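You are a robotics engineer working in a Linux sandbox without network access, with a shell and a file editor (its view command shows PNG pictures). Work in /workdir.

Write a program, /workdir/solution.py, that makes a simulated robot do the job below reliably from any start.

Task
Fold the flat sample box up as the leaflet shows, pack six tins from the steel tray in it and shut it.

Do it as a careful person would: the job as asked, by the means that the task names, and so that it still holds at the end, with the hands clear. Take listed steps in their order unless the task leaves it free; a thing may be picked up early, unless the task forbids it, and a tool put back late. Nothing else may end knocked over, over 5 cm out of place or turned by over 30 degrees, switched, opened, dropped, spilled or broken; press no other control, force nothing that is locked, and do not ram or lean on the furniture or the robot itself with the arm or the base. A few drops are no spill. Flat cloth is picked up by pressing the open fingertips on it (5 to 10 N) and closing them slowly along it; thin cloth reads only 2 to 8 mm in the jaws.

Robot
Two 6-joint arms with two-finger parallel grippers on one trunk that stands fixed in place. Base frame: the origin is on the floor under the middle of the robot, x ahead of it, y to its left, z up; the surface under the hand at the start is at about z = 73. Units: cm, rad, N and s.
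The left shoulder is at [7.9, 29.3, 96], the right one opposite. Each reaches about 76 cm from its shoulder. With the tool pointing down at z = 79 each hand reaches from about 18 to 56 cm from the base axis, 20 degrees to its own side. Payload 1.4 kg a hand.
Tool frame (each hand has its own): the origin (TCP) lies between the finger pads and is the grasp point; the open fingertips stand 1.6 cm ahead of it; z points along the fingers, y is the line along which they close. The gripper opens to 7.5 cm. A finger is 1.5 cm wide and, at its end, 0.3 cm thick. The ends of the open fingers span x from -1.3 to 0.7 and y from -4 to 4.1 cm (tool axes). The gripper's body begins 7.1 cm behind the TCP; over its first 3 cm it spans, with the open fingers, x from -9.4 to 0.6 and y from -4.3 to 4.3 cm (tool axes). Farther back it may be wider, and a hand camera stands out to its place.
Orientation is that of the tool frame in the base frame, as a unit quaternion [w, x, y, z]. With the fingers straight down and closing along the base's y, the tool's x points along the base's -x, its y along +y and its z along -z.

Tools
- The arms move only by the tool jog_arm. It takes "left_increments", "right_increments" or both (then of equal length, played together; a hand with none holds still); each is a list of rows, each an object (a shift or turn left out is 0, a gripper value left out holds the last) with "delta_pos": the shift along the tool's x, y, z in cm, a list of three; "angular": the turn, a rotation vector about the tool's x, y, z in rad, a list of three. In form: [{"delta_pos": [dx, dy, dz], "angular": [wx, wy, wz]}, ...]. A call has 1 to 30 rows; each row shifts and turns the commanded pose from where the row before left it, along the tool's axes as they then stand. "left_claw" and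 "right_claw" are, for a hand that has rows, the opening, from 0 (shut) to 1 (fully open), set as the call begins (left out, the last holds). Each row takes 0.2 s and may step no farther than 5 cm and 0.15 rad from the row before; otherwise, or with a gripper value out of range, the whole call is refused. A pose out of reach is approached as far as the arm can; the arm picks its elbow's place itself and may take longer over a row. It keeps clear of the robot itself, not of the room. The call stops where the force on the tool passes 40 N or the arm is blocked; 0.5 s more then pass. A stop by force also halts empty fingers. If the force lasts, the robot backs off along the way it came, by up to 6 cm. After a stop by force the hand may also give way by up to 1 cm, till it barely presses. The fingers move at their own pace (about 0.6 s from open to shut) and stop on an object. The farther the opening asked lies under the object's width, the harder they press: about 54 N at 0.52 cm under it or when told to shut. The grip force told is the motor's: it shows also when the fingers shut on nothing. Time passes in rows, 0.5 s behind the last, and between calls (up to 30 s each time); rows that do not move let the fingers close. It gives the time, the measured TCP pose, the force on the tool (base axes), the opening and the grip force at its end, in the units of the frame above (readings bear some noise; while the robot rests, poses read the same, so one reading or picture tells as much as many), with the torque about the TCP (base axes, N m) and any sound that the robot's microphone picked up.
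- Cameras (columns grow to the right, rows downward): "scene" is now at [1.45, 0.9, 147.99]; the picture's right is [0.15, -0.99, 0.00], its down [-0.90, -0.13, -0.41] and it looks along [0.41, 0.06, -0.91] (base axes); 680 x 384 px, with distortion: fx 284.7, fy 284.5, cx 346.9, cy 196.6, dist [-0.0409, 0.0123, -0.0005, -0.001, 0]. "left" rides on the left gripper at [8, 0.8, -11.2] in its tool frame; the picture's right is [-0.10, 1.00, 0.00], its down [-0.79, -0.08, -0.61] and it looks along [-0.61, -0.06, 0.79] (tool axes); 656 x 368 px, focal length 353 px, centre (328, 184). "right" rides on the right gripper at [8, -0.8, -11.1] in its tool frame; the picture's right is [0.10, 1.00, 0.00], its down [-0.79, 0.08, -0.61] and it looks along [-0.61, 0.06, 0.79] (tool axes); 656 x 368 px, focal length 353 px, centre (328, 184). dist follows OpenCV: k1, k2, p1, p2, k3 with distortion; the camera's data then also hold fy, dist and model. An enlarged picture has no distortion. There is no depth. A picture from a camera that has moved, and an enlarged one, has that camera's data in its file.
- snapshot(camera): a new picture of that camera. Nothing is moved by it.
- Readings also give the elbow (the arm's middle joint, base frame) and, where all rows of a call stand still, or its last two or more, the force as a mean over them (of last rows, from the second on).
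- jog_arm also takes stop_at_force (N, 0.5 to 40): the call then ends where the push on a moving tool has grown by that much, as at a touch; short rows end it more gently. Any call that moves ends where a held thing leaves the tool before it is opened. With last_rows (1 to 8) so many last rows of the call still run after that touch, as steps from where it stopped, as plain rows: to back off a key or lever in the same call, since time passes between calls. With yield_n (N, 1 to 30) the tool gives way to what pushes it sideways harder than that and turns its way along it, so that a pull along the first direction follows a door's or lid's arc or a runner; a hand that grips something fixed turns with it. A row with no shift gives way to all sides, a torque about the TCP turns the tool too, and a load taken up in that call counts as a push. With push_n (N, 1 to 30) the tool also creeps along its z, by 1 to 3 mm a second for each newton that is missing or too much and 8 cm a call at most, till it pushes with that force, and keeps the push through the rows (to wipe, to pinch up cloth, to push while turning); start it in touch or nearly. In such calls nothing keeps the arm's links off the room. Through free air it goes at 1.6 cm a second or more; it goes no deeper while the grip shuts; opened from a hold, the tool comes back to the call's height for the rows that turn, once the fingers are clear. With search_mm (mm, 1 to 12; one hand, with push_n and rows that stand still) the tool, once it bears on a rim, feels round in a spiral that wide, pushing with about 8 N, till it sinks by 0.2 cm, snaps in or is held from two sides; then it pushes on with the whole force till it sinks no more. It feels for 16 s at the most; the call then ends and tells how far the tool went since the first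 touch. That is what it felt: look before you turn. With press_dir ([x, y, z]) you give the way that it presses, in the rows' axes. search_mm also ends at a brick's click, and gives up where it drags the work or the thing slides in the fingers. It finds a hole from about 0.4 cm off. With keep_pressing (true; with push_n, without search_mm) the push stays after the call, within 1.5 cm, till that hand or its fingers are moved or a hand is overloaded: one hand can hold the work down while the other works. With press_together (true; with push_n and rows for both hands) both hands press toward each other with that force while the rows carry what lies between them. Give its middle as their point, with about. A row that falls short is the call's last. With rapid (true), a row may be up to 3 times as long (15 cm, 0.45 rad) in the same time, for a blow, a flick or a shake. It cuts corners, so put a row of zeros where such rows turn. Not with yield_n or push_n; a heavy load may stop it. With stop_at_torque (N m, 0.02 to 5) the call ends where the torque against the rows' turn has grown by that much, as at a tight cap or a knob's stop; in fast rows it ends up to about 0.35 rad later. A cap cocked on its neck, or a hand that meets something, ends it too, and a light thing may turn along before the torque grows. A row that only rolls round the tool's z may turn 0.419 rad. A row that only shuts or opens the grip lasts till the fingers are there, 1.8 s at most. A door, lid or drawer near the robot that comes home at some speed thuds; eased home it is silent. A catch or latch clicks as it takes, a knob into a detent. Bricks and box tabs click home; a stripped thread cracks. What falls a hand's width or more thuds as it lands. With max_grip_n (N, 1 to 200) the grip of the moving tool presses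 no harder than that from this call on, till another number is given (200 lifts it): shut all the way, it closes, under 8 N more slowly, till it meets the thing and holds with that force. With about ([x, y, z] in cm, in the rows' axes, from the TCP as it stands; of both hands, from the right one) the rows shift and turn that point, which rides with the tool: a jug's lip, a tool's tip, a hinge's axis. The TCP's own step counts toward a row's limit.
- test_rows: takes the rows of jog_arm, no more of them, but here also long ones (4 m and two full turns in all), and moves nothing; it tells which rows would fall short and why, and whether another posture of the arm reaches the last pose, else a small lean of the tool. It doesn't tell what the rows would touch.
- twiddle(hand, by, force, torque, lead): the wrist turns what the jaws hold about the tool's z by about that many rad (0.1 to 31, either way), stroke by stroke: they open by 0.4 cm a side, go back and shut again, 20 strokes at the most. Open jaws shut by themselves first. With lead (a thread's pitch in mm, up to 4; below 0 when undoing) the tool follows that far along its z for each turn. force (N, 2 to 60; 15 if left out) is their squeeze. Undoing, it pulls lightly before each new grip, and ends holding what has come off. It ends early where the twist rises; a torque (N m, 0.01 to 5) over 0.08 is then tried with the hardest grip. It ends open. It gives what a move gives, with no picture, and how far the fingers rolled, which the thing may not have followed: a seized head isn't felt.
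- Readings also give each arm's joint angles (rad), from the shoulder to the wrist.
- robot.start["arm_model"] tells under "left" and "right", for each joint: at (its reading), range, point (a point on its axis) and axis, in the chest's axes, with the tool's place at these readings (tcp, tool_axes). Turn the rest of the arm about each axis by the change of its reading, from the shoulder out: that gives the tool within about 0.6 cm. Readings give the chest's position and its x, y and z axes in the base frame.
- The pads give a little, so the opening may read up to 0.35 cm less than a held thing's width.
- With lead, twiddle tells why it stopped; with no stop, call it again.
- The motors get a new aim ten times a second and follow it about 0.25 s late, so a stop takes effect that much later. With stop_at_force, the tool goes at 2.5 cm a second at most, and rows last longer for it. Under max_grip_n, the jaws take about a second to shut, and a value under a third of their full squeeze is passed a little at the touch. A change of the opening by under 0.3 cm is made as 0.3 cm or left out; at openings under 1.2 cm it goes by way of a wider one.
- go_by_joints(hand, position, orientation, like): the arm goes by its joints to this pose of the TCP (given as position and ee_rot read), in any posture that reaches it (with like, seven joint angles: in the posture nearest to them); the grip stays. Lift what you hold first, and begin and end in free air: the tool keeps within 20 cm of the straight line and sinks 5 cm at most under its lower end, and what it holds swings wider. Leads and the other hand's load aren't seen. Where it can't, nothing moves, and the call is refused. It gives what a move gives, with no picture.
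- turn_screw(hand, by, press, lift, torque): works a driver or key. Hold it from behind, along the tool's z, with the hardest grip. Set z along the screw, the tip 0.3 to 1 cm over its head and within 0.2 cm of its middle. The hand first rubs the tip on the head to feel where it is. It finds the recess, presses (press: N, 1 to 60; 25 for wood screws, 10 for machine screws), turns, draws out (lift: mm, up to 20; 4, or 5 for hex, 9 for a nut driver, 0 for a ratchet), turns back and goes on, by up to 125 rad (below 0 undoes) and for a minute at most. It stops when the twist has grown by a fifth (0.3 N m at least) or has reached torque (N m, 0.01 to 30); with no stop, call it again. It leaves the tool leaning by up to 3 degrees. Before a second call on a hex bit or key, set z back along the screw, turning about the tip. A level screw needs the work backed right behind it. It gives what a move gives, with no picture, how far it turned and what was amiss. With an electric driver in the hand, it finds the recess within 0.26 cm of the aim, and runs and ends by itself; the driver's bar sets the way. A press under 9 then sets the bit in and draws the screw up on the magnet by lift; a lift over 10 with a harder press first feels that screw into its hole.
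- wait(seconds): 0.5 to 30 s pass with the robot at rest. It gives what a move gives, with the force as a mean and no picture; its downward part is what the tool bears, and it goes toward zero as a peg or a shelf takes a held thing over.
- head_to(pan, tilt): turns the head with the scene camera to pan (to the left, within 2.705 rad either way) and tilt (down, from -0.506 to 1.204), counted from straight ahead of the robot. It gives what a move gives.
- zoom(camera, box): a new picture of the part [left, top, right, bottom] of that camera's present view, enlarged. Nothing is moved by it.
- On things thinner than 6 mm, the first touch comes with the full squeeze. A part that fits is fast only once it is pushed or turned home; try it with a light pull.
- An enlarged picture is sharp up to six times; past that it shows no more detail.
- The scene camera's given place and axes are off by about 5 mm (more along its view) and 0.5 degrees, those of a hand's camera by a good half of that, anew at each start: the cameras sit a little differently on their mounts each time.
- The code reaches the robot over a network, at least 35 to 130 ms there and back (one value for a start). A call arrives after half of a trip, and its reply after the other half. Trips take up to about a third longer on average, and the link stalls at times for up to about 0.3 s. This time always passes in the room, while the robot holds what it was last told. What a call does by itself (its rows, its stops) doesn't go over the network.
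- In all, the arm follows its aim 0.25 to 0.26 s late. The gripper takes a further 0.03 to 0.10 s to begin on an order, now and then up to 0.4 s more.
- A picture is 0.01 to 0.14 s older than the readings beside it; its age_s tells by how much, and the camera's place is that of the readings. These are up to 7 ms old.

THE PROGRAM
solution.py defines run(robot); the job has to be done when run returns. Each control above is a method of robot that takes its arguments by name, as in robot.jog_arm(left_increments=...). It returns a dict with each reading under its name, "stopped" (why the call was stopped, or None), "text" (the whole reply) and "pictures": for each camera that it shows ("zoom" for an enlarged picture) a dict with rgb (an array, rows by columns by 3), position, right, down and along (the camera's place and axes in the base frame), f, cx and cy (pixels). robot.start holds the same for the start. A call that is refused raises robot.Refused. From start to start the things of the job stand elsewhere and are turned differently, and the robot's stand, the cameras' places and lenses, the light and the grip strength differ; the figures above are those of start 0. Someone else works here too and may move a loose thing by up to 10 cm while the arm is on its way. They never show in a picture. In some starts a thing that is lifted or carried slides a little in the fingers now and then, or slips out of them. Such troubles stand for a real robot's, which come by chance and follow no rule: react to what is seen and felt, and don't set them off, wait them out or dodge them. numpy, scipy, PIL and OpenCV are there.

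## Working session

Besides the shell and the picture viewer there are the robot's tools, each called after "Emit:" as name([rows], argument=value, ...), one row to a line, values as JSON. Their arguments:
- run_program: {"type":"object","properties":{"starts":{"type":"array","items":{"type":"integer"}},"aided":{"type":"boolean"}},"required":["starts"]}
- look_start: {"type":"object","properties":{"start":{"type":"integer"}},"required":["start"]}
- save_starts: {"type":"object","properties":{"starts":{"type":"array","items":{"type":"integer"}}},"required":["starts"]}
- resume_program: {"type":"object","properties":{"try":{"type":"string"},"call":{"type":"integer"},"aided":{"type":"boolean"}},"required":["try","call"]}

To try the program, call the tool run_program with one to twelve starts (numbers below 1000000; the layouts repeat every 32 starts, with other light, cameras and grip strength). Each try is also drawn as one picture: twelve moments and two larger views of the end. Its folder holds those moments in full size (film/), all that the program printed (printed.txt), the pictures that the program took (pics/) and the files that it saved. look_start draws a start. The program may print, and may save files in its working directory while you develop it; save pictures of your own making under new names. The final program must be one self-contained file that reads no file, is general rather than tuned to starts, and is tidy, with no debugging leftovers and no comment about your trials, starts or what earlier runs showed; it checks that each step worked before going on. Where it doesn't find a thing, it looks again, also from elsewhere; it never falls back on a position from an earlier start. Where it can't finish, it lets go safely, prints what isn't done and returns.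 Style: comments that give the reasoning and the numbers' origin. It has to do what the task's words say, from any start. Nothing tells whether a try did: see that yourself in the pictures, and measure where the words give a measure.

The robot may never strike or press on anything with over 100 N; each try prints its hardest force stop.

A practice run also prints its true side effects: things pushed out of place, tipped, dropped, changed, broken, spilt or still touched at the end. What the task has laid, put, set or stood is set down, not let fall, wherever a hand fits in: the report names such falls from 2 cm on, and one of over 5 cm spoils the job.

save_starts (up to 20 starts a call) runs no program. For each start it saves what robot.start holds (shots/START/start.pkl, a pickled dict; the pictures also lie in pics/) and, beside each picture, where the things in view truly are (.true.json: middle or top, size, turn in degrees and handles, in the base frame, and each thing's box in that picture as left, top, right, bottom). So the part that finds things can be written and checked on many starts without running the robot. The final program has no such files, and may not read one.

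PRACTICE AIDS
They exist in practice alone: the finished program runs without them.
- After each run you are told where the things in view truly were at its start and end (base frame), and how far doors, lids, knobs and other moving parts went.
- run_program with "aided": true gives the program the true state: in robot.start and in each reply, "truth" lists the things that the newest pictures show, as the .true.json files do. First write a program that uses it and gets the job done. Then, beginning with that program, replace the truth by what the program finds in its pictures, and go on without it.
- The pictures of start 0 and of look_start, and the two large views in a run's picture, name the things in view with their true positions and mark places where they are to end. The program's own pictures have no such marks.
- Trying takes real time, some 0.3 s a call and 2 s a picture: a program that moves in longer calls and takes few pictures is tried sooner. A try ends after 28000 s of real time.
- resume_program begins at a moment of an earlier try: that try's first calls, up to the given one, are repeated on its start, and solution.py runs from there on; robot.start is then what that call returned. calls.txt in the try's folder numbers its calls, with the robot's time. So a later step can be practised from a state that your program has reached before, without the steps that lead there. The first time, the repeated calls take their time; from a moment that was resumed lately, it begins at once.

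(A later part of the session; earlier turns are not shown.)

```bash
cd /workdir; cat dev/src/h_skills.py | sed -n 1,360p
```

```text
# ---------------------------------------------------------------- ways of handling card
YIELD, SET = 15.0, 0.6  # a crease keeps this share of what it was bent beyond so many degrees
STANDING = 45  # a side at a greater angle can be taken by its faces
FLAT = 12  # a panel lifted by fewer degrees has its edge within a centimetre of the table
STEEP = 42  # from this angle on its edge slides up a pad that pushes it


def rest_after(angle):
    return SET * max(angle - YIELD, 0)


def points_on(*panels):
    """Places for a fingertip on flat panels, 1.5 cm or more from their edges."""
    grid = np.mgrid[-7.5:8:2.5, -29.8:18:2.5].reshape(2, -1).T
    points = np.vstack([grid[NET[name].outside(grid) < -1.5] for name in panels])
    return np.column_stack([points, np.full(len(points), CARD)])


SIDES = ("near", "far")
# The panels that are folded in the jaws: the length from crease to edge, the
# farthest that they are bent, and the places along the crease, the best first.
PINCHED = {"near": (4.97, 138, (0, 2.5, -2.5)), "far": (4.97, 138, (0, 2.5, -2.5)), "rim": (5.34, 98, (-2.7,)),
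           "near wing": (4.14, 172, (-21.3, -19.5, -23)), "far wing": (4.14, 172, (-21.3, -19.5, -23)), "flap": (4.2, 93, (0, 3, -3))}
DOUBLE_WALL = ("front", "rim", "inner", "near front ear", "far front ear")
WALL_HEIGHT = 5.3
WALL_TOP = np.array([[u, 7.3, WALL_HEIGHT] for u in (0, 3, -3, 6, -6)])  # places for a fingertip on it, once it is locked
# The back wall's and the lid's angles once the wings have entered; the wings' roots then hold the back wall against its ears.
SHUTTING = [(87, 65), (86, 70), (86, 75), (86, 80), (86, 84), (87, 93)]
SQUARE = dict.fromkeys(("near", "far", "near front ear", "far front ear"), 89)
# Rolling the inner wall down: the front wall's angle and the bend at its top. The wall stands after the first three.
ROLL = [(58, 62), (72, 70), (86, 62), (88, 80), (88, 100), (88, 120), (89, 140), (89, 158)]
SQUEEZED = np.array([0, 7.3, 2.0])  # where the fingertips shut on the double wall
TUCK_V = 6.2  # the inner wall's face is at 6.8


def front_shape(front, bend, gripped=False):
    """The creases' angles for a bend at the front wall's top, which has two.

    Pinched, the weaker crease takes nearly all; a grip that clamps the inner one leaves it to the outer.
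    """
    rim = max(bend - 14, 0.6 * bend) if gripped else min(0.88 * bend, 45 + 0.22 * bend)
    return {"front": front, "rim": rim, "inner": bend - rim}


def jaw_turn(out, lean, flip, skew):
    """Tool axes with the jaws closing across a crease; a positive lean points the fingers outward."""
    z = np.sin(rad(lean)) * out - np.cos(rad(lean)) * Z
    y = flip * (np.cos(rad(lean)) * out + np.sin(rad(lean)) * Z)
    return np.column_stack([np.cross(y, z), y, z]) @ rot(Y * rad(skew))


def pinch_states(rest, length, top):
    """One fold of a panel in the jaws: the anchor's distance from the crease, and two lists of (lean, opening, angle).

    The inner fingertip is pressed on the parent panel, the outer pad takes the
    panel's edge. First the hand leans, which lifts a low edge as it sticks to the
    pad. Then shutting lays a steep panel against the pad, and from there the
    outer fingertip can roll it down toward the anchor.
    """
    reach, height = length * np.cos(rad(rest)), length * np.sin(rad(rest))
    back = min(OPEN - reach - (0.4 if rest < FLAT else 0.6), length + 0.9)
    first = -2.3 if rest < FLAT else 2.0  # a flat edge needs the outer tip down on the table
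    leaning = [(first, back + reach, rest)]
    if rest < STEEP:
        for lean in np.linspace(first, 42 if FLAT <= rest < 28 else 30, 5)[1:]:
            slope = np.arcsin(min((height + 0.1 + back * np.sin(rad(lean))) / length, 0.9))
            leaning.append((lean, back * np.cos(rad(lean)) + length * np.cos(slope), lean + deg(slope)))
            if leaning[-1][2] > top:
                break
        if rest < 28 or top < lean + 90:
            return back, leaning, []
    else:
        # The jaws are quicker than the arm, so they never shut while the hand leans: that would ram the outer tip down.
        lean = np.clip(top - 90, first, 40 if back > 4.3 else 30)
        leaning += [(first + share * (lean - first), back + 0.5, 86 + 0.6 * share * lean) for share in (0.4, 0.7, 1)]
    shutting = [(lean, back * np.cos(rad(lean)) + CARD / 2, lean + 90)]
    if back > 4.3 and top > lean + 94:
        top = min(top, deg(np.arccos(max((0.1 - back) / length, -1))))
        for angle in np.linspace(lean + 90, top, 2 + int((top - lean - 90) / 14))[1:]:
            across, up = rolled_tip(back, lean, angle)
            shutting.append((deg(np.arctan2(up, across)), np.hypot(up, across), angle))
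    return back, leaning, shutting


def rolled_tip(back, lean, angle):
    """Where the outer fingertip is, seen from the anchor, when it has rolled the panel on from lying on the leaning pad."""
    lever = back * np.sin(rad(lean))
    return (back + lever * np.cos(rad(angle)) + CARD / 2 * np.sin(rad(angle)),
            lever * np.sin(rad(angle)) - CARD / 2 * (1 + np.cos(rad(angle))))


class Pinch:
    """The plan of one such fold."""

    def __init__(self, name, back, leaning, shutting, hand, along, flip, skew):
        self.name, self.back, self.leaning, self.shutting = name, back, leaning, shutting
        self.last_lean, _, self.top = (leaning + shutting)[-1]
        self.hand, self.along, self.flip, self.skew = hand, along, flip, skew

    def anchor(self, box):
        panel = NET[self.name]
        return apply(box, panel.pivot + self.along * np.abs(panel.axis) - self.back * panel.outward + CARD / 2 * Z)

    def pose(self, box, lean, opening, lift=0.0):
        turn = jaw_turn(box[:3, :3] @ NET[self.name].outward, lean, self.flip, self.skew)
        corner = 0.05 - 0.65 * np.sign(self.skew)
        return frame(turn, self.anchor(box) + lift * Z - turn @ [corner, -self.flip * opening / 2, TIP])


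class Push:
    """The plan of a push: the tool's poses and the push's directions in the box frame."""

    def __init__(self, merit, hand, poses, stages, normals):
        self.merit, self.hand, self.poses, self.stages, self.normals = merit, hand, poses, stages, normals


class Hands(Eyes):
    """The plans for handling the card, and how they are carried out."""

    def __init__(self, robot):
        super().__init__(robot)
        self.setbacks = 0  # how many attempts in a row have failed
        self.whim = np.zeros(6)  # a cost per radian of each joint, by which a step that keeps failing is done another way

    def choose(self, hand, poses, stages, cost, batch=250):
        """The best candidate by its cost and its room to spare: (merit, index), or None."""
        q, room = self.room.reach(hand, poses)
        cost = cost + 0.15 * np.abs(q[:, 0] - self.world.joints[hand]).max(1) + (q[:, 0] - MID_RANGE) @ self.whim
        order = [k for k in np.argsort(cost) if room[k].min() > 0.05]
        best = None
        for first in range(0, len(order), batch):
            some = np.array(order[first:first + batch])
            if best and best[0] > 1 - cost[some[0]] - 0.3:
                break
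            spare = self.room.spare(hand, poses[some], stages)
            merit = np.where(spare > 0, np.minimum(spare, 1) - cost[some], -np.inf)
            if np.isfinite(merit.max()):
                best = max(best or (-np.inf,), (merit.max(), some[merit.argmax()]))
        return best

    def angle(self, *names):
        return sum(self.world.angles()[name] for name in names)

    def folded(self, box, **changes):
        return panel_frames({**self.world.angles(), **changes}, box)

    def plan_pinch(self, box, name, rest):
        """The best way to fold a panel on from the angle at which it rests."""
        length, top, places = PINCHED[name]
        pair = ("rim", "inner") if name == "rim" else (name,)
        back, leaning, shutting = pinch_states(rest, length, top)
        touched = ("table", NET[name].parent, *(other for other in NET if CARRIED[name][list(NET).index(other)]))
        keys = [(leaning[0][0], OPEN, rest, lift) for lift in (length + 1.5, 0)] + [(*state, 0) for state in (leaning + shutting)[-max(3, len(shutting) + 1):]]
        # Leaning back from the front wall's top, a finger only just fits between the front ears, and may brush them.
        stages = [Stage(opening, self.folded(box, **{part: angle / len(pair) for part in pair}),
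                        touched + (DOUBLE_WALL if name == "rim" and lean > 5 else ())) for lean, opening, angle, _ in keys]
        best = None
        for hand in HANDS:
            plans = [Pinch(name, back, leaning, shutting, hand, along * flip if name == "rim" else along, flip, skew)
                     for along in places for flip in (1, -1) for skew in (0, 12, -12, 25, -25)]
            plans = [plan for plan in plans if plan.anchor(box)[0] > self.room.edge + 1.5]
            if plans:
                poses = np.array([[plan.pose(box, lean, opening, lift) for lean, opening, _, lift in keys] for plan in plans])
                cost = np.array([abs(plan.skew) / (12 if rest < FLAT else 30) + 0.03 * abs(plan.along - places[0]) for plan in plans])
                found = self.choose(hand, poses, stages, cost)
                if found and (best is None or found[0] > best[0]):
                    best = found[0], plans[found[1]]

    def pinch(self, plan, relief):
        """Carry out a fold in the jaws, pressing by so many newtons less than usual."""
        hand, (first, width, rest), length = plan.hand, plan.leaning[0], PINCHED[plan.name][0]
        claw, press = hand + "_claw", plan.name in SIDES and plan.top > 130
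        hover = length * np.sin(rad(rest)) + 1.5
        self.unhold(OTHER[hand])
        self.approach(hand, plan.pose(np.eye(4), first, OPEN, hover), OPEN)
        box = self.world.box()
        anchor, start = plan.anchor(box), plan.pose(box, first, OPEN)
        # The anchor holds by friction, about half of its load; a flat edge needs the most squeeze.
        force, squeeze = (26 if plan.name == "flap" else 22, 16) if rest < FLAT else (25, 9) if rest < STEEP else (22, 12)
        self.move(hand, [shifted(start, hover * Z), shifted(start, 0.6 * Z)], speed=7)
        inward = -box[:3, :3] @ NET[plan.name].outward
        # As the jaws first meet the edge, the load's reading leaps by up to 15 N; that must stay under the robot's stop at 40.
        light = (force if rest < FLAT else 20) - relief
        found = self.bear_down(hand, start, anchor, light, (inward, 2.0) if rest < FLAT else None) @ inverse(start)

        def pressing(lean, opening, load, beside=0.0):
            return self.command(hand, found @ plan.pose(box, lean, opening), -load * Z, anchor - beside * inward)

        def bear(states, load, opening, grip, beside=0.0):
            """Go through leans and openings. The softness of the joints is only roughly known, so a load felt too high is cut."""
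            nonlocal relief
            self.play({hand: [pressing(*state[:2], load - relief, beside) for state in states]}, 7, **{claw: opening / OPEN}, max_grip_n=grip)
            relief += np.clip(self.force(hand)[2] - max(load, 26), 0, 3)

        # The first touch passes the limit of force for a moment, so the opening is limited too, or the anchor would slide.
        narrowest = max(plan.back + 0.5, plan.leaning[-1][1] - 2.5)
        if rest < STEEP:
            for opening in (OPEN - 0.42, width - (0.9 if rest < FLAT else 0.45)):
                bear([(first, width - 0.2)] * 2, light + relief, opening, squeeze if rest < FLAT else 5)
        else:
            bear([(first, narrowest)] * 2, force, narrowest, squeeze)
        for states in (plan.leaning[1:],) if rest < STEEP else (plan.leaning[1:3], plan.leaning[3:]):
            bear(states, force, narrowest, squeeze)
        for lean, opening, angle in plan.shutting:
            bear([(lean, opening)] * 2, 24 if angle < 135 else 28, opening - 0.12, 20, 0.5)
        # From 138 degrees a side's ears wedge on the card; the outer tip alone presses it on to about 150.
        for angle, tilt, load in ((150, 20, 20), (158, 12, 24), (166, 4, 26)) if press else ():
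            across, up = rolled_tip(plan.back, 40, angle)
            pose, goal = found @ plan.pose(box, tilt, opening), apply(found, anchor - across * inward + up * Z)
            pose = shifted(pose, goal - apply(pose, [0, plan.flip * opening / 2, TIP]))
            self.play({hand: [self.command(hand, pose, load * (0.15 * inward - Z), goal)] * 2}, 5)
            if self.force(hand)[2] > 30:
                break
        # The jaws ease off before the anchor lets go, or the springing panel would drag the card along.
        # They are quicker than the arm, so opening under the full load, or all the way at once, would ram the lower tip down.
        lean, eased = 30 if press else plan.last_lean, min(self.world.opening[hand] + 1.2, OPEN)
        if press or self.force(hand)[2] > 22:
            self.play({hand: [pressing(lean, self.world.opening[hand], 12 if press else 16)]}, 10)
        self.play({hand: [pressing(lean - 4, eased, 8)]}, 25, **{claw: eased / OPEN})
        self.play({hand: [pressing(min(lean, 20), OPEN, 5), pressing(4, OPEN, 4), pressing(4, OPEN, 0),
                          self.command(hand, plan.pose(box, 4, OPEN, length + 1.5))]}, 14, **{claw: 1.0})

    def plan_hold(self, box, hand, points, stages, touched=(), moves=()):
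        """At which of these points (box frame) this hand can press, near the floor's middle and clear of the other hand's work."""
        away = np.linalg.norm(points[:, :2] * [2, 1], axis=1)
        points = apply(box, points)
        points, away = (a[points[:, 0] > self.room.edge + 2.5] for a in (points, away))
        turns = leanings((0, 15, 30, 42), 12, 8)
        tips = finger_edges(0)
        heights = turns[:, 2] @ tips.T
        bearing = heights < heights.min(1, keepdims=True) + 0.02
        lowest = bearing @ tips / bearing.sum(1, keepdims=True)
        turns, lowest = turns[lowest[:, 2] > 1.5], lowest[lowest[:, 2] > 1.5]
        down = frames_of(turns, points[:, None] - np.einsum("cij,cj->ci", turns, lowest)).reshape(-1, 4, 4)
        cost = np.arccos(-down[:, 2, 2].clip(-1, 1)) + 0.04 * np.repeat(away, len(turns))
        poses = np.repeat(down[:, None], len(stages) + 1, 1)
        poses[:, 0, 2, 3] += 3
        poses[:, len(stages) + 1 - len(moves):, :3, 3] += np.reshape(moves, (-1, 3)) @ box[:3, :3].T
        lying = [name for name in NET if all(stage.frames[name][2, 2] > 0.999 for stage in stages)]
        found = self.choose(hand, poses, [Stage(0, stage.frames, ("table", "tin", *lying, *touched), stage.other) for stage in stages[:1] + stages], cost)
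        return found and (found[0], inverse(box) @ down[found[1]])

    def hold(self, hand, place, force):
        """Press the card on the table with shut fingers, at a pose given in the box frame, unless they do so already."""
        if hand in self.held and np.less(gap_between(self.held[hand], self.world.box() @ place), (1.2, 0.1)).all():
            return
        self.unhold(OTHER[hand])
        self.approach(hand, shifted(place, 3 * Z), 0)
        pose = self.world.box() @ place
        self.move(hand, shifted(pose, 0.5 * Z), speed=7)
        self.held[hand] = self.bear_down(hand, pose, apply(pose, TIP * Z), force)

    def following(self, box, name, point, shapes, turns, openings, sides=(1, -1), touched=(), care=0.03):
        """Fingertips come down beside a panel and follow its outer face through some shapes.

        Turns holds, for each candidate, the tool's orientation in each shape. Gives
        the candidates' poses, the stages, the pushes' directions, and a cost for
        meeting the panel with the finger's side rather than its tip.
        """
        frames = [self.folded(box, **shape) for shape in shapes]
        turns = np.broadcast_to(turns, (len(turns), len(shapes), 3, 3))
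        poses, up = (np.stack(column, 1) for column in
                        zip(*(touching(turns[:, k], at[name], name, point, -1, openings[k], sides) for k, at in enumerate(frames))))
        normals = [at[name][:3, 2] for at in frames]
        poses = np.concatenate([poses[:, :1], poses], 1)
        poses[:, :2, :3, 3] -= 1.2 * unit(normals[0] * [1, 1, 0])
        lowest = (poses[:, 1, 2, :3] @ finger_edges(openings[0]).T).min(1) + poses[:, 1, 2, 3] - TABLE_Z
        poses[:, :2, 2, 3] += np.maximum(0.35 - lowest, 0)[:, None] + [2, 0]
        poses[:, 0, :3, 3] -= 3.5 * poses[:, 0, :3, 2]
        cost = (care * up).sum(1) + np.maximum(0.35 - lowest, 0)
        stages = [Stage(opening, at, (name, *touched)) for opening, at in zip(openings, frames)]
        stages[0].touched += ("table",)
        return poses, [Stage(openings[0], frames[0]), *stages], [normals[0], *normals], cost

    def best_push(self, box, hand, poses, stages, normals, cost):
        found = self.choose(hand, poses, stages, cost)
        return found and Push(found[0], hand, inverse(box) @ poses[found[1]], stages, np.array(normals) @ box[:3, :3])

    def sweep(self, box, push):
        return np.array([arm_balls(push.hand, pose, arm_angles(push.hand, pose)[0], stage.opening)
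                         for pose, stage in zip(box @ push.poses, push.stages)])

    def with_holder(self, box, pushes, points, touched=(), moves=()):
        """The best of these pushes for which the other hand can hold the card: (push, the holder's pose)."""
        best, pushes = None, sorted(filter(None, pushes), key=lambda push: -push.merit)
        for push in (push for hand in HANDS for push in [push for push in pushes if push.hand == hand][:2]):
            sweep = self.sweep(box, push)
            still = len(sweep) - len(moves)
            stages = [Stage(0, push.stages[0].frames, other=sweep[:still]), *push.stages[still - 1:0:-2]]
            stages += [Stage(0, push.stages[k].frames, other=sweep[k - 1:k + 1]) for k in range(still, len(sweep))]
            found = self.plan_hold(box, OTHER[push.hand], points, stages, touched, moves)
            if found and (best is None or found[0] + push.merit > best[0]):
                best = found[0] + push.merit, (push, found[1])

    def gripping(self, box, name, way, points, shapes, opening, touched=()):
        """A hand comes from a direction (of the flat net), takes a panel by its faces and leads it through shapes.

        Points gives the grip's place for each of the hand's two ways round. The
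        first shape is the present one, the last but one is passed on the way
        back, and in the last the jaws let go. Gives the best plan for each hand.
        """
        options = [(flip, skew) for flip in (1, -1) for skew in (0, 12, -12, 24, -24)]
        grips = np.array([frame(axes(-way, flip * np.cross(Z, way)) @ rot(Y * rad(skew)), [*points[flip], CARD / 2])
                          for flip, skew in options])
        frames = [self.folded(box, **shape) for shape in shapes[:1] + shapes + shapes[-1:]]
        poses = np.stack([at[name] @ grips for at in frames], 1)
        poses[:, :2, :3, :3] = poses[:, 2:3, :3, :3]
        depth = ((NET[name].outline - points[1]) @ way[:2]).max()
        for k in (0, -1):
            poses[:, k, :3, 3] += (depth + 3.2) * frames[k][name][:3, :3] @ way
        stages = [Stage(width, at, (name, NET[name].parent, *touched))
                  for width, at in zip([opening] * 2 + [CARD] * (len(shapes) - 2) + [2.0] * 2, frames)]
        cost = np.array([abs(skew) / 30 + opening / 7 for _, skew in options])
        return [self.best_push(box, hand, poses, stages, [Z] * len(stages), cost) for hand in HANDS]

    def turn(self, plan, grip=30):
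        hand = plan.hand
        self.approach(hand, plan.poses[0], plan.stages[0].opening)
        poses = self.world.box() @ plan.poses
        self.move(hand, poses[:2], speed=7)
        self.move(hand, [between(poses[1], poses[2], share) for share in (0.25, 0.5, 0.75, 1, 1)], opening=0, grip=grip)
        if self.world.opening[hand] < 0.1:
            raise Trouble("the jaws have missed the card")
        self.move(hand, poses[3:-3], speed=8)
        self.steer({hand: poses[-4]})
        self.move(hand, poses[-3:-1], speed=10)
        self.set_jaws(hand, plan.stages[-1].opening, rows=2)
        self.move(hand, poses[-1], speed=10)

    def plan_ear(self, box, name, top):
        """One hand takes an ear from above and turns it about its crease, while the other holds the card.

        A folded side is soft: a mere push on an ear leans it in by 14 degrees, and the
        ear's corner then jams on the card below. The grip keeps the side as it stands.
        To spare the wrist's roll, the open jaws may come down turned ahead of the ear.
        """
        angles, side = self.world.angles(), NET[name].parent
        signs, after = np.sign(NET[name].outline[0]), rest_after(top) - 8
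        # With the fingers' slanted edges toward the crease, the grip lies farther out on the ear.
        points = {flip: signs * (13.5, EAR_V + 3.6 + 0.9 * flip * signs.prod()) for flip in (1, -1)}
        plans = []
        for lead in (0, 18, 36):
            shapes = [{}] + [{side: np.clip(angles[side], 79, 84), name: angle} for angle in np.linspace(angles[name] + lead, top, 7)]
            shapes += [{side: 86, name: (top + after) / 2}, {side: 86, name: after}]
            plans += self.gripping(box, name, signs[0] * X, points, shapes, 2.6 + lead / 18)
        return self.with_holder(box, plans, points_on("inner", "front", "lid", "back", "floor"))

    def plan_flatten(self, box, name):
        """Shut fingers push a back ear round till it lies on its side, which the locked front wall now holds.

        The rising back wall meets an ear's lower edge, and below 85 degrees it
        does so within the friction's cone. No grip turns an ear far enough for that.
        """
        signs, rest = np.sign(NET[name].outline[0]), self.world.angles()[name]
        shapes = [{}] + [{name: angle} for angle in (*np.linspace(rest + 15, 176, 5), 135, 95, 75)]
        shares = np.interp([rest] + [shape[name] for shape in shapes[1:]], (rest, 176), (0, 1))
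```

```bash
cd /workdir; cat dev/src/h_skills.py | sed -n 360,702p
```

```text
        shares = np.interp([rest] + [shape[name] for shape in shapes[1:]], (rest, 176), (0, 1))
        options = [(first, last, lean, flip, skew) for first, last in ((90, 180), (105, 165), (120, 150), (90, 135), (135, 180))
                   for lean in (20, 8) for flip in (1, -1) for skew in (0, 15, -15, 30, -30)]
        turns = np.array([[jaw_turn(box[:3, :3] @ rot(Z * rad(first + share * (last - first)) * signs.prod()) @ (-signs[0] * X), lean, flip, skew)
                           for share in shares] for first, last, lean, flip, skew in options])
        poses, stages, normals, cost = self.following(box, name, signs * (13, 10.9), shapes, turns, [0] * len(shapes), touched=(NET[name].parent,))
        cost += np.array([abs(skew) / 70 + (90 - last + first) / 150 for first, last, _, _, skew in options])
        pushes = [self.best_push(box, hand, poses, stages, normals[:-3], cost) for hand in HANDS]
        return self.with_holder(box, pushes, WALL_TOP, DOUBLE_WALL)

    def plan_bend(self, box, top):
        """One hand takes the inner wall and bends it over, while the table bears the foot of the leaning front wall."""
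        front, rest = self.angle("front"), self.angle("rim", "inner")
        low, after = min(front, 27), rest_after(top - YIELD)
        course = list(zip(np.linspace(front, low, 6), np.linspace(rest, top, 6))) + [(low + 10, (top + after) / 2), (44, after)]
        points = {flip: (-2 * flip, RIM_V - 0.1 + TIP) for flip in (1, -1)}
        plans = self.gripping(box, "inner", Y, points, [{}] + [front_shape(*step, gripped=True) for step in course], 3.0, DOUBLE_WALL)
        return max(filter(None, plans), key=lambda plan: plan.merit, default=None)

    def plan_scoop(self, box):
        """Shut fingers go under the inner wall's lifted edge and push the front wall upright by it.

        The front crease has the longest lever, so it yields while the others only spring by 30 degrees.
        """
        front, rest = self.angle("front"), self.angle("rim", "inner")
        rising = [(angle, rest + 27) for angle in np.linspace(front + 8, 88, 5)]
        shapes = [{}] + [front_shape(*step) for step in rising + [(66, rest + 12), (40, rest - 4)]]
        options = [(first, last, flip, skew) for first in (-35, -45) for last in (-25, -35, -45) for flip in (1, -1) for skew in (0, 12, -12, 22, -22)]
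        turns = np.array([[jaw_turn(box[:3, 1], first + share * (last - first), flip, skew) for share in (0, 0, 0.25, 0.5, 0.75, 1, 1, 1)]
                          for first, last, flip, skew in options])
        poses, stages, normals, cost = self.following(box, "inner", (0, 16.7), shapes, turns, [0] * len(shapes), touched=("rim", "front"))
        cost += np.array([abs(skew) / 70 for *_, skew in options])
        # The edge is little over a centimetre up, so the tips go in along the table before they rise.
        poses, stages = np.insert(poses, 2, frame(p=-1.5 * box[:3, 1]) @ poses[:, 1], 1), [*stages[:2], *stages[1:]]
        return self.with_holder(box, [self.best_push(box, hand, poses, stages, normals[:1] + normals[:-2], cost) for hand in HANDS], points_on("floor"))

    def plan_roll(self, box):
        """Open jaws go astride the front wall: the outer fingertip stands it up, then the inner one takes the inner wall down.

        The ears stand a little proud. They would stick to an inner wall that met them
        while the front wall still rose, and be dragged inward till they block the fold.
        """
        rest = self.angle("rim", "inner")
        shapes = [{}] + [front_shape(front, max(bend, rest + 3)) for front, bend in ROLL]
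        for shape in shapes[-4:]:  # by then the wall's top has pressed the ears down
            shape.update(SQUARE)
        shares = np.interp([rest] + [shape["rim"] + shape["inner"] for shape in shapes[1:]], (70, 80, 120, 158), (1, 0.78, 0.47, 0))
        skews, done = (0, 12, -12, 22, -22, 29, -29), self.folded(box, **front_shape(90, 180), **SQUARE)
        pushes = []
        for first, last, flip in product((-45, -37), (0, -7), (1, -1)):
            leans = last + shares * (first - last)
            openings = [self.span(shape, lean) for shape, lean in zip(shapes[2:], leans[2:])]
            openings = [openings[0] + 0.6] * 2 + openings
            turns = np.array([[jaw_turn(box[:3, 1], lean, flip, skew) for lean in leans] for skew in skews])
            poses, stages, normals, _ = self.following(box, "inner", (0, 16.7), shapes, turns, openings, (-flip,), DOUBLE_WALL)
            upright = turns[:, -1]
            shut = frames_of(upright, apply(box, SQUEEZED) - TIP * upright[..., 2])
            drawn = frames_of(upright, shut[:, :3, 3] - 5.5 * upright[..., 2])
            poses = np.concatenate([poses, shut[:, None], drawn[:, None]], 1)
            stages += [Stage(1, done, DOUBLE_WALL), Stage(OPEN, done, DOUBLE_WALL)]
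            cost = (first + 45) / 30 + abs(last) / 25 + np.abs(skews) / 70
            pushes += [self.best_push(box, hand, poses, stages, normals, cost) for hand in HANDS]
        return self.with_holder(box, pushes, points_on("floor"))

    def span(self, shape, lean):
        """The opening at which the outer fingertip touches the front wall, while the inner one bears on the inner wall."""
        frames = self.folded(np.eye(4), **shape)
        across, normal = jaw_turn(Y, lean, 1, 0)[:, 1], frames["front"][:3, 2]
        return (apply(frames["front"], WALL_V * Y) - apply(frames["inner"], [0, 16.7, -0.15])) @ normal / (across @ normal)

    def plan_squeeze(self, box):
        """Jaws come down astride the double wall, upright, and can rock till they point outward."""
        options = [(along, flip, skew) for along in (0, 2, -2) for flip in (1, -1) for skew in (0, 12, -12, 22, -22)]
        turns = np.array([[jaw_turn(box[:3, 1], lean, flip, skew) for lean in (0, 0, 14, 0)] for _, flip, skew in options])
        points = apply(box, [SQUEEZED + along * X for along, _, _ in options])
        poses = frames_of(turns, points[:, None] - (TIP + np.array([[5.5], [0], [0], [5.5]])) * turns[..., 2])
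        stages = [Stage(opening, self.folded(box), DOUBLE_WALL) for opening in (4, 4, 2, OPEN)]
        cost = np.array([abs(along) / 10 + abs(skew) / 50 for along, _, skew in options])
        plans = [self.best_push(box, hand, poses, stages, [Z], cost) for hand in HANDS]
        return max(filter(None, plans), key=lambda plan: plan.merit, default=None)

    def tin_tops(self):
        """Places to hold the packed box while its back rises: a hand on the front wall would let it tip."""
        return np.array(self.room.packed) + TIN_HEIGHT / 2 * Z

    def plan_lift(self, box):
        """One hand takes the lid by its flap and raises the back wall by it.

        The flap is sprung to stay about upright, since the arm can't follow it as it leans.
        """
        course = [(0, 0, 77), (10, 9, 58), (25, 11, 48), (45, 11, 42), (65, 11, 33), (80, 11, 27), (91, 11, 22), (66, 5, 36), (40, -1, 48)]
        shapes = [{}] + [dict(zip(("back", "lid", "flap"), step)) for step in course if step[0] > min(self.angle("back"), 30) - 8]
        plans = self.gripping(box, "flap", -Y, dict.fromkeys((1, -1), (0, -30.3)), shapes, 3.4)
        for plan in filter(None, plans):  # the chain of panels is kept taut, or it would buckle at the lid's crease
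            plan.poses[3:-2, :3, 3] += 0.6 * unit((plan.poses[3:-2, :3, 3] - NET["back"].pivot) * [0, 1, 1])
        return self.with_holder(box, plans, self.tin_tops())

    def lid_pushes(self, box, place, course):
        """Shut fingers push the lid, at a place along and from its crease, through a course of the back wall's and the lid's angles."""
        shapes = [{}] + [{"back": back, "lid": lid} for back, lid in course]
        shares = np.interp([0] + [back + lid for back, lid in course], (100, 170), (0, 1))
        options = [(first, flip, skew) for first in (45, 52, 37) for flip in (1, -1) for skew in (0, 15, -15, 30, -30)]
        turns = np.array([[jaw_turn(box[:3, 1], first + share * (30 - first), flip, skew) for share in shares] for first, flip, skew in options])
        poses, stages, normals, cost = self.following(box, "lid", (place[0], -RIM_V - place[1]), shapes, turns, [0] * len(shapes), touched=("flap",), care=0.01)
        cost += np.array([abs(skew) / 70 + abs(45 - first) / 30 for first, _, skew in options])
        return [self.best_push(box, hand, poses, stages, normals, cost) for hand in HANDS]

    def plan_close(self, box):
        """One hand pushes the lid shut; the other holds the front wall till the wings have entered, and then tucks the flap in."""
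        angles = self.world.angles()
        course = [(angles["back"] + share * (89 - angles["back"]), max(lid, angles["lid"])) for share, lid in ((0.33, 5), (0.66, 11), (1, 17), (1, 35), (1, 50))]
        best = None
        for along in (-2.5, 0):
            for push in filter(None, self.lid_pushes(box, (along, 8.5), course + SHUTTING)):
                first = Push(push.merit, push.hand, push.poses[:-len(SHUTTING)], push.stages[:-len(SHUTTING)], None)
                held, tuck = self.with_holder(box, [first], WALL_TOP, DOUBLE_WALL), self.plan_tuck(box, push, along)
                if held and tuck and (best is None or push.merit + tuck.merit > best[0]):
                    best = push.merit + tuck.merit, (push, held[1], tuck)

    def plan_tuck(self, box, push, middle):
        """The flat of an upright finger bends the flap in by its edge, and guides it down behind the front wall.

        Only the flap's spring and its rubbing on that wall keep the lid shut, so it is bent no farther than it must be.
        """
        def edge(back, lid, flap):
            return apply(self.folded(np.eye(4), back=back, lid=lid, flap=flap)["flap"], [0, FLAP_END, 0])

        flaps = np.arange(self.world.angles()["flap"], 120)
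        tucked = [flaps[np.argmax([edge(*step, flap)[1] < TUCK_V for flap in flaps])] for step in SHUTTING]
        steps = [(0, flaps[0])] * 2 + [(0, flaps[0] + share * (tucked[0] - flaps[0])) for share in (0.3, 0.6, 0.8, 1)] + list(enumerate(tucked))[1:]
        points = np.array([edge(*SHUTTING[k], flap) for k, flap in steps])
        points[:2] = points[2] * [1, 0, 1] + np.outer(points[0, 1] + np.array([3.5, 1.0]), Y)
        points[:, 2] = np.maximum(points[:, 2], WALL_HEIGHT + 2.1)
        points[-2:] += [[0, 2.5, 0.5], [0, 4, 3]]
        options = [(along, lean, flip, skew) for along in (0, 2.5, -2.5, 5, -5) for lean in (-10, -17) for flip in (1, -1) for skew in (0, 15, -15, 30, -30)]
        poses = []
        for along, lean, flip, skew in options:
            turn = jaw_turn(Y, lean, flip, skew)
            poses.append(box @ frames_of(turn, points + along * X - turn @ [0, -0.5 * flip, TIP - 1.5]))
        sweep = self.sweep(box, push)[-len(SHUTTING):]
        stages = [Stage(0, self.folded(box, back=SHUTTING[k][0], lid=SHUTTING[k][1], flap=flap), ("flap", "lid"), sweep[k]) for k, flap in steps]
        cost = np.array([abs(along - middle) / 10 + abs(lean + 10) / 25 + abs(skew) / 60 for along, lean, _, skew in options])
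        return self.best_push(box, OTHER[push.hand], np.array(poses), stages, [-box[:3, 1]] * len(stages), cost)

    def lead(self, push, steps, most=27):
        """Take a push through some of its steps, pressing down with no more than so many newtons."""
        hand, box = push.hand, self.world.box()
        for k in steps:
            pose, normal = box @ push.poses[k], box[:3, :3] @ push.normals[k]
            for _ in range(2):
                self.steer({hand: pose}, **{hand + "_claw": push.stages[k].opening / OPEN}, max_grip_n=30)
                if self.force(hand)[2] > most:
                    raise Jam("the card has jammed")
                lag = (apply(pose, TIP * Z) - apply(self.world.tool(hand), TIP * Z)) @ normal
                if lag < (0.35 if k == steps[-1] else 0.6):
                    break

    def push(self, push, last=None):
        """Run a push up to its last pose under load, or up to the one before last."""
        hand = push.hand
        self.approach(hand, push.poses[0], push.stages[0].opening)
        poses = self.world.box() @ push.poses
        self.move(hand, poses[:2], speed=7)
        self.lead(push, range(len(push.normals))[2:last])
        return poses

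    def roll(self, push):
        """Roll the inner wall down, then shut the jaws on the double wall so that its tabs reach their slots."""
        hand = push.hand
        _, _, _, _, eased, *_, shut, drawn = self.push(push, 5)
        # The descending top may wedge the ears inward. Eased off, they spring back, but a little lower each time.
        for most in (11, 14, 18):
            with suppress(Jam):
                self.lead(push, range(5, len(push.normals)), most)
                break
            self.move(hand, eased, speed=7, opening=push.stages[4].opening)
        else:
            raise Jam("the ears block the inner wall")
        self.steer({hand: shut}, **{hand + "_claw": 2 / OPEN})
        self.move(hand, [shut] * 5, speed=5, opening=0, grip=200)
        self.ratchet(hand, turn_about(apply(shut, TIP * Z), rad(-17) * self.world.box()[:3, 0]) @ shut, shut)
        self.unhold(OTHER[hand])  # the box now turns square to the pads
        self.set_jaws(hand, OPEN)  # wide, or a wall that springs open would cling between the fingers
        self.move(hand, drawn, speed=8)

    def ratchet(self, hand, back, ahead):
        """Rock the shut jaws on the double wall, which shears its inner half down, till both tabs have clicked.

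        They rock back open, unless the wall is still too thick: then the tabs drag on the floor, and that lifts them.
        """
        for _ in range(3):
            if self.clicks >= 2:
                return
            self.move(hand, [self.here(hand)] * 2 + [back], speed=5, opening=2.4 if self.world.opening[hand] < 1.1 else 0, grip=200)
            self.move(hand, [back] * 4, speed=5, opening=0, grip=200)
            self.move(hand, [ahead] * 2, speed=4, push=-12 * Z)
            self.move(hand, ahead, speed=4)

    def squeeze(self, plan):
        """Work the tabs of a wall that is doubled already into their slots."""
        hand = plan.hand
        self.unhold(OTHER[hand])
        self.approach(hand, plan.poses[0], plan.stages[0].opening)
        above, upright, leaning, drawn = self.world.box() @ plan.poses
        self.move(hand, [above, upright], speed=7)
        for _ in range(3):
            self.move(hand, [upright] * 5, speed=5, opening=0, grip=200)
            self.move(hand, [leaning] * 2, speed=4, push=-14 * Z)
            self.move(hand, [leaning] * 3 + [upright], speed=5, opening=2.6)
            if self.clicks >= 2:
                break
        self.set_jaws(hand, OPEN)
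        self.move(hand, drawn, speed=8)

    def plan_press(self, box, points, touched):
        """A hand and its pose to press on one of these points (box frame)."""
        found = {hand: self.plan_hold(box, hand, points, [Stage(0, self.folded(box))], touched) for hand in HANDS}
        return max(((plan[0], hand, plan[1]) for hand, plan in found.items() if plan), key=lambda plan: plan[0], default=(0,))[1:]

    def press(self, hand, place, forces):
        self.hold(hand, place, forces[0])
        for force in forces[1:]:
            self.move(hand, [self.held[hand]] * 2, speed=4, push=-force * Z)
        self.unhold(hand)

    def close(self, push, tuck):
        """With the front wall held, push the lid over. The holder then lets go, and tucks the flap in as the lid comes down."""
        hand, other, first = push.hand, tuck.hand, len(push.poses) - len(SHUTTING)
        self.push(push, first)
        held, box = self.held.pop(other), self.world.box()
        rise = TABLE_Z + WALL_HEIGHT + 1.4 - apply(held, TIP * Z)[2]  # a fingertip that has slipped inside would hook the wall
        self.move(other, [shifted(held, box[:3, :3] @ way) for way in ([0, 0, 0], [0, 0.4, rise], [0, 1, rise], [0, 6, rise + 0.6])], speed=8)
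        self.lead(push, [first])
        self.world = self.world.supposing({"back": 89, "lid": 59})  # the wings' roots hold it a little short
        self.travel(other, box @ tuck.poses[0])
        self.check(other)
        box = self.world.box()
        self.move(other, box @ tuck.poses[1], speed=6)
        self.lead(tuck, range(2, 6))
        for k in (1, 2, 3):
            self.steer({hand: box @ push.poses[first + k], other: box @ tuck.poses[5 + k]}, speed=5)
        self.steer({hand: box @ push.poses[first + 3]}, speed=5)
        self.move(other, box @ tuck.poses[-2:], speed=7)
        self.lead(push, [first + 4, first + 5])
        down = box @ push.poses[-1]
        self.move(hand, [down, shifted(down, 3 * Z)], speed=4)
        self.move(hand, shifted(down, 12 * Z - 5 * box[:3, 1]), speed=8)

    def plan_drag(self, box, goal):
        """Shut fingers press on the floor panel and draw the flat box along: it slides more easily on the table than under them."""
        way, shares = (goal[:3, 3] - box[:3, 3]) @ box[:3, :3], (0.33, 0.66, 1)
        stages = [Stage(0, self.folded(between(box, goal, share))) for share in (0, *shares)]
        points = points_on("floor")
        points = points[np.minimum(apply(box, points), apply(goal, points))[:, 0] > self.room.edge + 3]
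        found = {hand: self.plan_hold(box, hand, points, stages, moves=np.outer(shares, way)) for hand in HANDS if len(points)}
        return max(((plan[0], hand, plan[1]) for hand, plan in found.items() if plan), key=lambda plan: plan[0], default=(0,))[1:]

    def drag(self, hand, place, goal):
        self.hold(hand, place, 12)
        way = goal[:3, 3] - self.world.box()[:3, 3]
        steps = 1 + int(np.linalg.norm(way) / 4)
        for _ in range(steps):  # the push is kept by feel; the arm gives about a centimetre to 12 N
            self.held[hand] = shifted(self.held[hand], way / steps + np.clip((self.force(hand)[2] - 13) / 12, -0.3, 0.3) * Z)
            self.move(hand, self.held[hand], speed=6, push=4 * unit(way) - 12 * Z)

    def plan_slide(self, box, goal):
        """A hand takes a standing side by its faces and slides the box to the goal."""
        angles, frames, best = self.world.angles(), self.folded(np.eye(4)), None
        course = [between(box, goal, share) for share in np.linspace(0, 1, 7)]
        for name in [name for name in SIDES if angles[name] > STANDING]:
            out = frames[name][:3, :3] @ NET[name].outward
            options = [(along, flip, skew) for along in (0, 3, -3) for flip in (1, -1) for skew in (0, 20, -20, 35, -35)]
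            grips = np.array([frame(axes(-out, flip * Y) @ rot(Y * rad(skew)),
                                    apply(frames[name], NET[name].pivot + 3.6 * NET[name].outward + along * Y))
                              for along, flip, skew in options])
            drawn = frame(p=4.5 * out) @ grips
            poses = np.stack([box @ drawn, *(at @ grips for at in course), goal @ drawn], 1)
            stages = [Stage(3.5, self.folded(at), (name,)) for at in (box, *course, goal)]
            for hand in HANDS:
                found = self.choose(hand, poses, stages, np.array([abs(skew) / 50 + abs(along) / 20 for along, _, skew in options]))
                if found and (best is None or found[0] > best[0]):
                    best = found[0], (hand, (grips[found[1]], drawn[found[1]]))

    def slide(self, hand, places, goal):
        grip, drawn = places
        self.unhold(OTHER[hand])
        self.approach(hand, drawn, 3.5)
        box = self.world.box()
        self.move(hand, [box @ drawn, box @ grip], speed=7)
        self.set_jaws(hand, 0, 25, rows=5)
        self.move(hand, [between(box, goal, share) @ grip for share in np.linspace(0, 1, 7)[1:]], speed=7)
        self.set_jaws(hand, 3.5)
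        self.move(hand, goal @ drawn, speed=8)

    def shift_box(self, suits, count=150, settle=False):
        """Take the box to the first of so many places that suits. With settle it is left alone if it lies about as well already."""
        box, upright = self.world.box(), max(self.world.angles()[name] for name in SIDES) > STANDING
        plan, move = (self.plan_slide, self.slide) if upright else (self.plan_drag, self.drag)
        yaws = [deg(yaw_of(box)), *(np.arange(-15, 37, 7) if upright else ())]  # a drag can't turn it
        goals = (goal for goal in self.room.places(yaws) if self.room.margin(self.folded(goal)) > 1.2)
        least = min(self.room.margin(self.folded(box)), 0) - 0.3
        for goal in islice(goals, count):
            if np.less(gap_between(box, goal), (2.5, rad(7)) if settle else (1, rad(2))).all():
                if settle and suits(box):
                    break
            elif all(self.room.margin(self.folded(between(box, goal, share))) > least for share in (0.2, 0.4, 0.6, 0.8)):
                way = suits(goal) and plan(box, goal)
                if way:
                    move(*way, goal)
                    self.world.put_box(goal, 1.5)
                    self.survey()
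                    return True
        return False

    def let_go(self):
        """After a mishap: ease off, open the jaws and draw back along the fingers. Among the tins they open only a little."""
        for hand in sorted(set(HANDS) - set(self.carrying), key=lambda hand: hand in self.held):
            tool, opening = self.world.tool(hand), self.world.opening[hand]
            self.held.pop(hand, None)
            if gap_between(tool, PARKED[hand])[0] > 5:
                with suppress(Trouble):
                    self.move(hand, [tool] * 3, opening=0 if opening < 0.05 else opening + 1.6 if self.room.packed else OPEN)
                with suppress(Trouble):
                    self.draw_back(hand, tool)

    def arrange(self, planner):
        """A plan for a step. Where the box lies badly for it, it is first moved to a better place.

        Failing that, the hands may pass closer to the card, which gives way if they brush it.
        """
        if self.room.margin(self.world.frames()) < -1:  # the work has drawn it too near the table's edge
            self.shift_box(planner, 40)
        try:
            for self.room.leniency, count in ((0, 40), (0, 40), (0.4, 40), (0.8, 150), (0.8, 0)):
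                plan = planner(self.world.box())
                if plan:
                    return plan
                self.shift_box(planner, count)
        finally:
            self.room.leniency = 0
        raise Trouble("the hands can't reach the box for this")
```

```bash
cd /workdir; cat dev/src/f_rig.py
```

```text
# ---------------------------------------------------------------- moving and looking
class Trouble(Exception):
    """A step did not go as it should."""


class Jam(Trouble):
    """The card resists more than a crease does."""


class Overload(Trouble):
    """The robot has stopped because the force on a tool read over 40 N."""


def shifted(pose, by):
    return frame(pose[:3, :3], pose[:3, 3] + by)


def between(a, b, share):
    turn = rot(share * rotvec(a[:3, :3].T @ b[:3, :3]))
    return frame(a[:3, :3] @ turn, a[:3, 3] + share * (b[:3, 3] - a[:3, 3]))


def gap_between(a, b):
    """Distance and angle between two poses."""
    return np.linalg.norm(b[:3, 3] - a[:3, 3]), np.linalg.norm(rotvec(a[:3, :3].T @ b[:3, :3]))


def read_pose(reply, hand):
    return frame(Rotation.from_quat(np.roll(reply[hand + "_ee_rot"], -1)).as_matrix(), reply[hand + "_position"])


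STIFFNESS = np.array([300.0, 380.0, 290.0, 13.0, 11.0, 12.0])  # N m per rad
GIVE = 0.01  # cm per N that pads and gears give, unseen by the readings
TIN_GRIP = np.array([-0.25, 0, 0.9])  # where a tin's axis crosses the pads
OTHER = {"left": "right", "right": "left"}
# Where the hands wait: high, and out of the head camera's way.
PARKED = {"left": frame(axes(-Z, [-1, -0.3, 0]), [30, 38, 99]), "right": frame(axes(-Z, -X), [32, -46, 99])}


class Rig:
    """The robot's calls in terms of true poses, and the world model kept up with them."""

    def __init__(self, robot):
        self.robot, self.world = robot, World()
        self.last = robot.start
        self.world.note_readings(self.last)
        self.aim = {hand: read_pose(self.last, hand) for hand in HANDS}  # as commanded
        self.room = Room()
        self.held = {}  # the true poses of hands that hold the box
        self.carrying = {}  # for a hand that has a tin: where it took it
        self.claw = dict.fromkeys(HANDS, 1.0)  # as commanded
        self.clicks = 0

    def call(self, name, **arguments):
        try:
            reply = getattr(self.robot, name)(**arguments)
        except self.robot.Refused as refusal:
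            raise Trouble(f"{name} was refused: {refusal}") from refusal
        self.clicks += sum(line.count("click") for line in reply["text"].split("heard:")[1:])
        if "left_position" in reply:
            self.last = reply
            self.world.note_readings(reply)
        return reply

    def command(self, hand, pose, push=None, at=None):
        """What to command for the tool to be at this pose while it pushes with a force at a point."""
        if push is None:
            return self.world.reading_for(hand, pose)
        reading = self.world.reading_for(hand, shifted(pose, GIVE * push))
        q = arm_angles(hand, reading)[0]
        unloaded, points, joint_axes = arm_chain(hand, q)
        at = apply(pose, TIP * Z) if at is None else at
        torque = np.sum(joint_axes * np.cross(at - points, push), 1) / 100
        return arm_chain(hand, q + torque / STIFFNESS)[0] @ inverse(unloaded) @ reading

    def play(self, paths, speed, resumes=3, **options):
        """Run through commanded poses, both hands in step, at about speed cm/s."""
        paths = {hand: [self.aim[hand], *path] for hand, path in paths.items()}
        legs = max(map(len, paths.values())) - 1
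        rows = {hand: [path[0]] for hand, path in paths.items()}
        for leg in range(legs):
            ends = {hand: (path[min(leg, len(path) - 1)], path[min(leg + 1, len(path) - 1)]) for hand, path in paths.items()}
            shift, turn = np.max([gap_between(*pair) for pair in ends.values()], 0)
            count = int(max(1, np.ceil(max(shift, 8 * turn) / (0.2 * speed)), np.ceil(max(shift / 4.5, turn / 0.14))))
            for hand, pair in ends.items():
                rows[hand] += [between(*pair, (k + 1) / count) for k in range(count)]
        total = max(map(len, rows.values())) - 1
        self.claw = {hand: options.get(hand + "_claw", claw) for hand, claw in self.claw.items()}
        for first in range(0, total, 30):
            steps = {hand + "_increments": [{"delta_pos": d[:3, 3].tolist(), "angular": rotvec(d[:3, :3]).tolist()}
                                            for d in (inverse(a) @ b for a, b in zip(poses[first:first + 30], poses[first + 1:]))]
                     for hand, poses in rows.items()}
            reply = self.call("jog_arm", **steps, **options)
            cut_short = reply["stopped"] or "out of reach" in reply["text"]
            for hand in rows:
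                self.aim[hand] = read_pose(reply, hand) if cut_short else rows[hand][min(first + 30, total)]
            # The robot takes card that touches both open jaws for a held thing, and stops where it comes free.
            freed = re.search(r"row (\d+) \((\w+) hand\): the held thing left", reply["text"])
            if freed and self.claw[freed[2]] > 0 and resumes:
                return self.play({hand: poses[first + int(freed[1]):] for hand, poses in rows.items()}, 1.05 * speed, resumes - 1, **options)
            if cut_short:
                reason = reply["stopped"] or "a pose was out of reach"
                raise (Overload if "force on the tool" in reason else Trouble)(reason)
        return reply

    def move(self, hand, poses, speed=10, opening=None, grip=None, push=None):
        options = {} if opening is None else {hand + "_claw": float(np.clip(opening / OPEN, 0, 1))}
        if grip is not None:
            options["max_grip_n"] = grip
        return self.play({hand: [self.command(hand, pose, push) for pose in np.reshape(poses, (-1, 4, 4))]}, speed, **options)

    def set_jaws(self, hand, opening, grip=None, rows=3):
        options = {hand + "_claw": float(np.clip(opening / OPEN, 0, 1)), **({} if grip is None else {"max_grip_n": grip})}
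        return self.play({hand: [self.aim[hand]] * rows}, 10, **options)

    def force(self, hand):
        return np.array(self.last[hand + "_wrist_force"])

    def bear_down(self, hand, pose, at, force, split=None):
        """Press on something level, by feel. Gives the pose at which the tool just bears.

        With split (a level direction and a distance), both open fingertips are
        to bear: the hand is rocked till the load lies that far from between them.
        """
        _, points, joint_axes = arm_chain(hand, arm_angles(hand, pose)[0])
        levers = np.cross(joint_axes, at - points)
        stiffness = np.linalg.inv(levers.T @ (levers / STIFFNESS[:, None]) / 100 + GIVE * np.eye(3))[2, 2]
        # The tips must stick before the joints are commanded to take a load, or they would stray.
        for sink in 3 / stiffness + np.arange(8) * max(0.2, 5 / stiffness):
            self.move(hand, shifted(pose, -sink * Z), speed=3)
            if self.force(hand)[2] > 6:
                break
        else:
            raise Trouble("nothing to press on")
        sink, rock, step = sink - (self.force(hand)[2] - 1) / stiffness, 0.0, 0.0
        axis, most = np.cross(split[0], Z) if split else X, 1.0
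        for _ in range(6):
            seated = shifted(turn_about(at, rock * axis) @ pose, -sink * Z)
            self.play({hand: [self.command(hand, seated, -force * Z, at)]}, 4)
            felt = self.force(hand)[2] - 1
            off = 100 * (self.last[hand + "_moment"] @ axis) / max(felt, 8) - split[1] if split else 0.0
            # Once both tips bear, a degree moves the load from one to the other, so the steps halve.
            most /= 2 if off * step < 0 else 1
            # Beyond the table's edge the second tip never bears; 2.4 degrees put it well below the card.
            step = 0.0 if -2 < off < 0.8 else np.clip(rock + rad(most) * np.sign(off), -0.07, 0.042) - rock
            if abs(felt - force) < 4 and abs(step) < 0.003:
                break
            sink += np.clip((force - felt) / stiffness, -0.4, 0.4) - 0.25 * OPEN * min(step, 0)
            rock += step
        return seated

    def steer(self, targets, speed=7, push=None, **options):
        """A step to true poses under a load that changes slowly, as that of a yielding crease does.

        Each joint is commanded as far beyond its goal as it last trailed its command.
        """
        paths = {}
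        for hand, pose in targets.items():
            trail = arm_angles(hand, self.aim[hand])[0] - arm_angles(hand, read_pose(self.last, hand))[0]
            reading = self.command(hand, pose, (push or {}).get(hand))
            q = arm_angles(hand, reading)[0]
            paths[hand] = [arm_chain(hand, q + trail)[0] @ inverse(arm_chain(hand, q)[0]) @ reading]
        return self.play(paths, speed, **options)

    def here(self, hand):
        """The true pose at which the tool is meant to rest."""
        return self.world.pose_for(hand, self.aim[hand])

    def balls(self, hand):
        return arm_balls(hand, self.world.tool(hand), self.world.true_joints(hand), self.world.opening[hand])

    def route(self, hand, goal, opening):
        """The shortest clear way, as poses with the room round each: straight in the joints, by way of a place near each end."""
        ends = np.array([self.here(hand), goal])
        stage = Stage(opening, self.world.frames(), other=self.balls(OTHER[hand]))
        tight = self.room.clearance(hand, ends, arm_angles(hand, ends)[0], stage)

        def line(a, b, pitch):
            """Poses so many radians apart, and the room round each."""
            q = np.linspace(a, b, 2 + int(np.abs(b - a).max() / pitch))[1:]
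            poses = np.array([arm_chain(hand, angles)[0] for angles in q])
            return poses, self.room.clearance(hand, poses, q, stage)

        def clear(a, b):
            # A quick test, then one so fine that no fingertip slips through a panel. Close to a tight end the way may be tight too.
            return all(np.all(room >= (tight - 0.15 + 0.12 * cdist(poses[:, :3, 3], ends[:, :3, 3])).min(1).clip(None, 0.3))
                       for poses, room in (line(a, b, pitch) for pitch in (0.1, 0.025)))

        def around(pose):
            """Joint angles for the pose, and for places higher up, drawn back and aside that can be reached from it."""
            inward = unit((arm_base(hand) - pose[:3, 3]) * [1, 1, 0])
            shifts = [height * (Z + share * inward) for height in (0, 6, 12, 20) for share in (0, 0.6)]
            shifts += [height * Z + way for height in (0, 5) for way in (-5 * pose[:3, 2], -10 * pose[:3, 2], 7 * X, -7 * X, 7 * Y, -7 * Y)]
            q, room = self.room.reach(hand, frames_of(pose[:3, :3], pose[:3, 3] + np.array(shifts[1:])))
            return [q[0]] + [via for via in q[1:][room[1:] > 0.06] if clear(q[0], via)]

        def ways():
            yield arm_angles(hand, ends)[0]
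            firsts, lasts = map(around, ends)
            for middle in ([], [arm_angles(hand, PARKED[hand])[0]]):
                found = [np.array([firsts[0], a, *middle, b, lasts[0]]) for a in firsts for b in lasts]
                yield from sorted(found, key=lambda q: np.linalg.norm(np.diff(q, axis=0), axis=1).sum())[::1 + len(found) // 150]

        for q in ways():
            legs = [(a, b) for a, b in zip(q, q[1:]) if np.any(a != b)]
            if all(clear(a, b) for a, b in sorted(legs, key=lambda leg: -np.abs(leg[0] - leg[1]).max())):
                return [step for a, b in legs for step in zip(*line(a, b, 0.025))]
        return None

    def travel(self, hand, goal, opening=None):
        present = self.world.opening[hand]
        way = self.route(hand, goal, present if opening is None else opening)
        if way is None:
            raise Trouble(f"no clear way for the {hand} hand")
        rows = [self.here(hand)] * (3 if opening is not None and opening < present - 1 else 1)  # the jaws narrow first
        # The arm cuts corners by up to half a row, so the rows are short where there is little room.
        for pose, room in way[:-1]:
            shift, turn = gap_between(rows[-1], pose)
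            if max(shift, 30 * turn) > np.clip(1 + room, 1.5, 3.2):
                rows.append(pose)
        self.move(hand, [*rows[1:], goal], speed=22, opening=opening, grip=None if opening is None else 200)
        # In free air the tool follows within 0.5 cm; more means that a stop has changed the robot's command.
        shift, turn = gap_between(self.aim[hand], read_pose(self.last, hand))
        if shift > 0.7 or turn > 0.03:
            self.aim[hand] = read_pose(self.last, hand)
            self.move(hand, goal)

    def unhold(self, hand):
        if hand in self.held:
            pose = self.held.pop(hand)
            self.move(hand, [pose, shifted(pose, 3 * Z)], speed=8)

    def draw_back(self, hand, pose):
        """Withdraw by 5 cm: along the fingers and up, or as nearly so as the arm can."""
        inward = unit((arm_base(hand) - pose[:3, 3]) * [1, 1, 0])
        ends = [shifted(pose, 5 * unit(way)) for way in (0.4 * Z - pose[:3, 2], -pose[:3, 2], Z, Z + 0.6 * inward, Z - 0.6 * inward, Z + 1.5 * inward)]
        self.move(hand, max(ends, key=lambda end: min(self.room.reach(hand, end)[1], 0.05)), speed=7)

    def park(self, hand):
        """Take a hand out of the way. Where the model knows no clear way from it, it first draws back."""
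        self.unhold(hand)
        for _ in range(4):
            here = self.here(hand)
            if gap_between(here, PARKED[hand])[0] < 3:
                return
            with suppress(Trouble):
                if self.route(hand, PARKED[hand], self.world.opening[hand]) is not None:
                    return self.travel(hand, PARKED[hand])
                self.draw_back(hand, here)
        raise Trouble(f"no clear way to park the {hand} hand")
```

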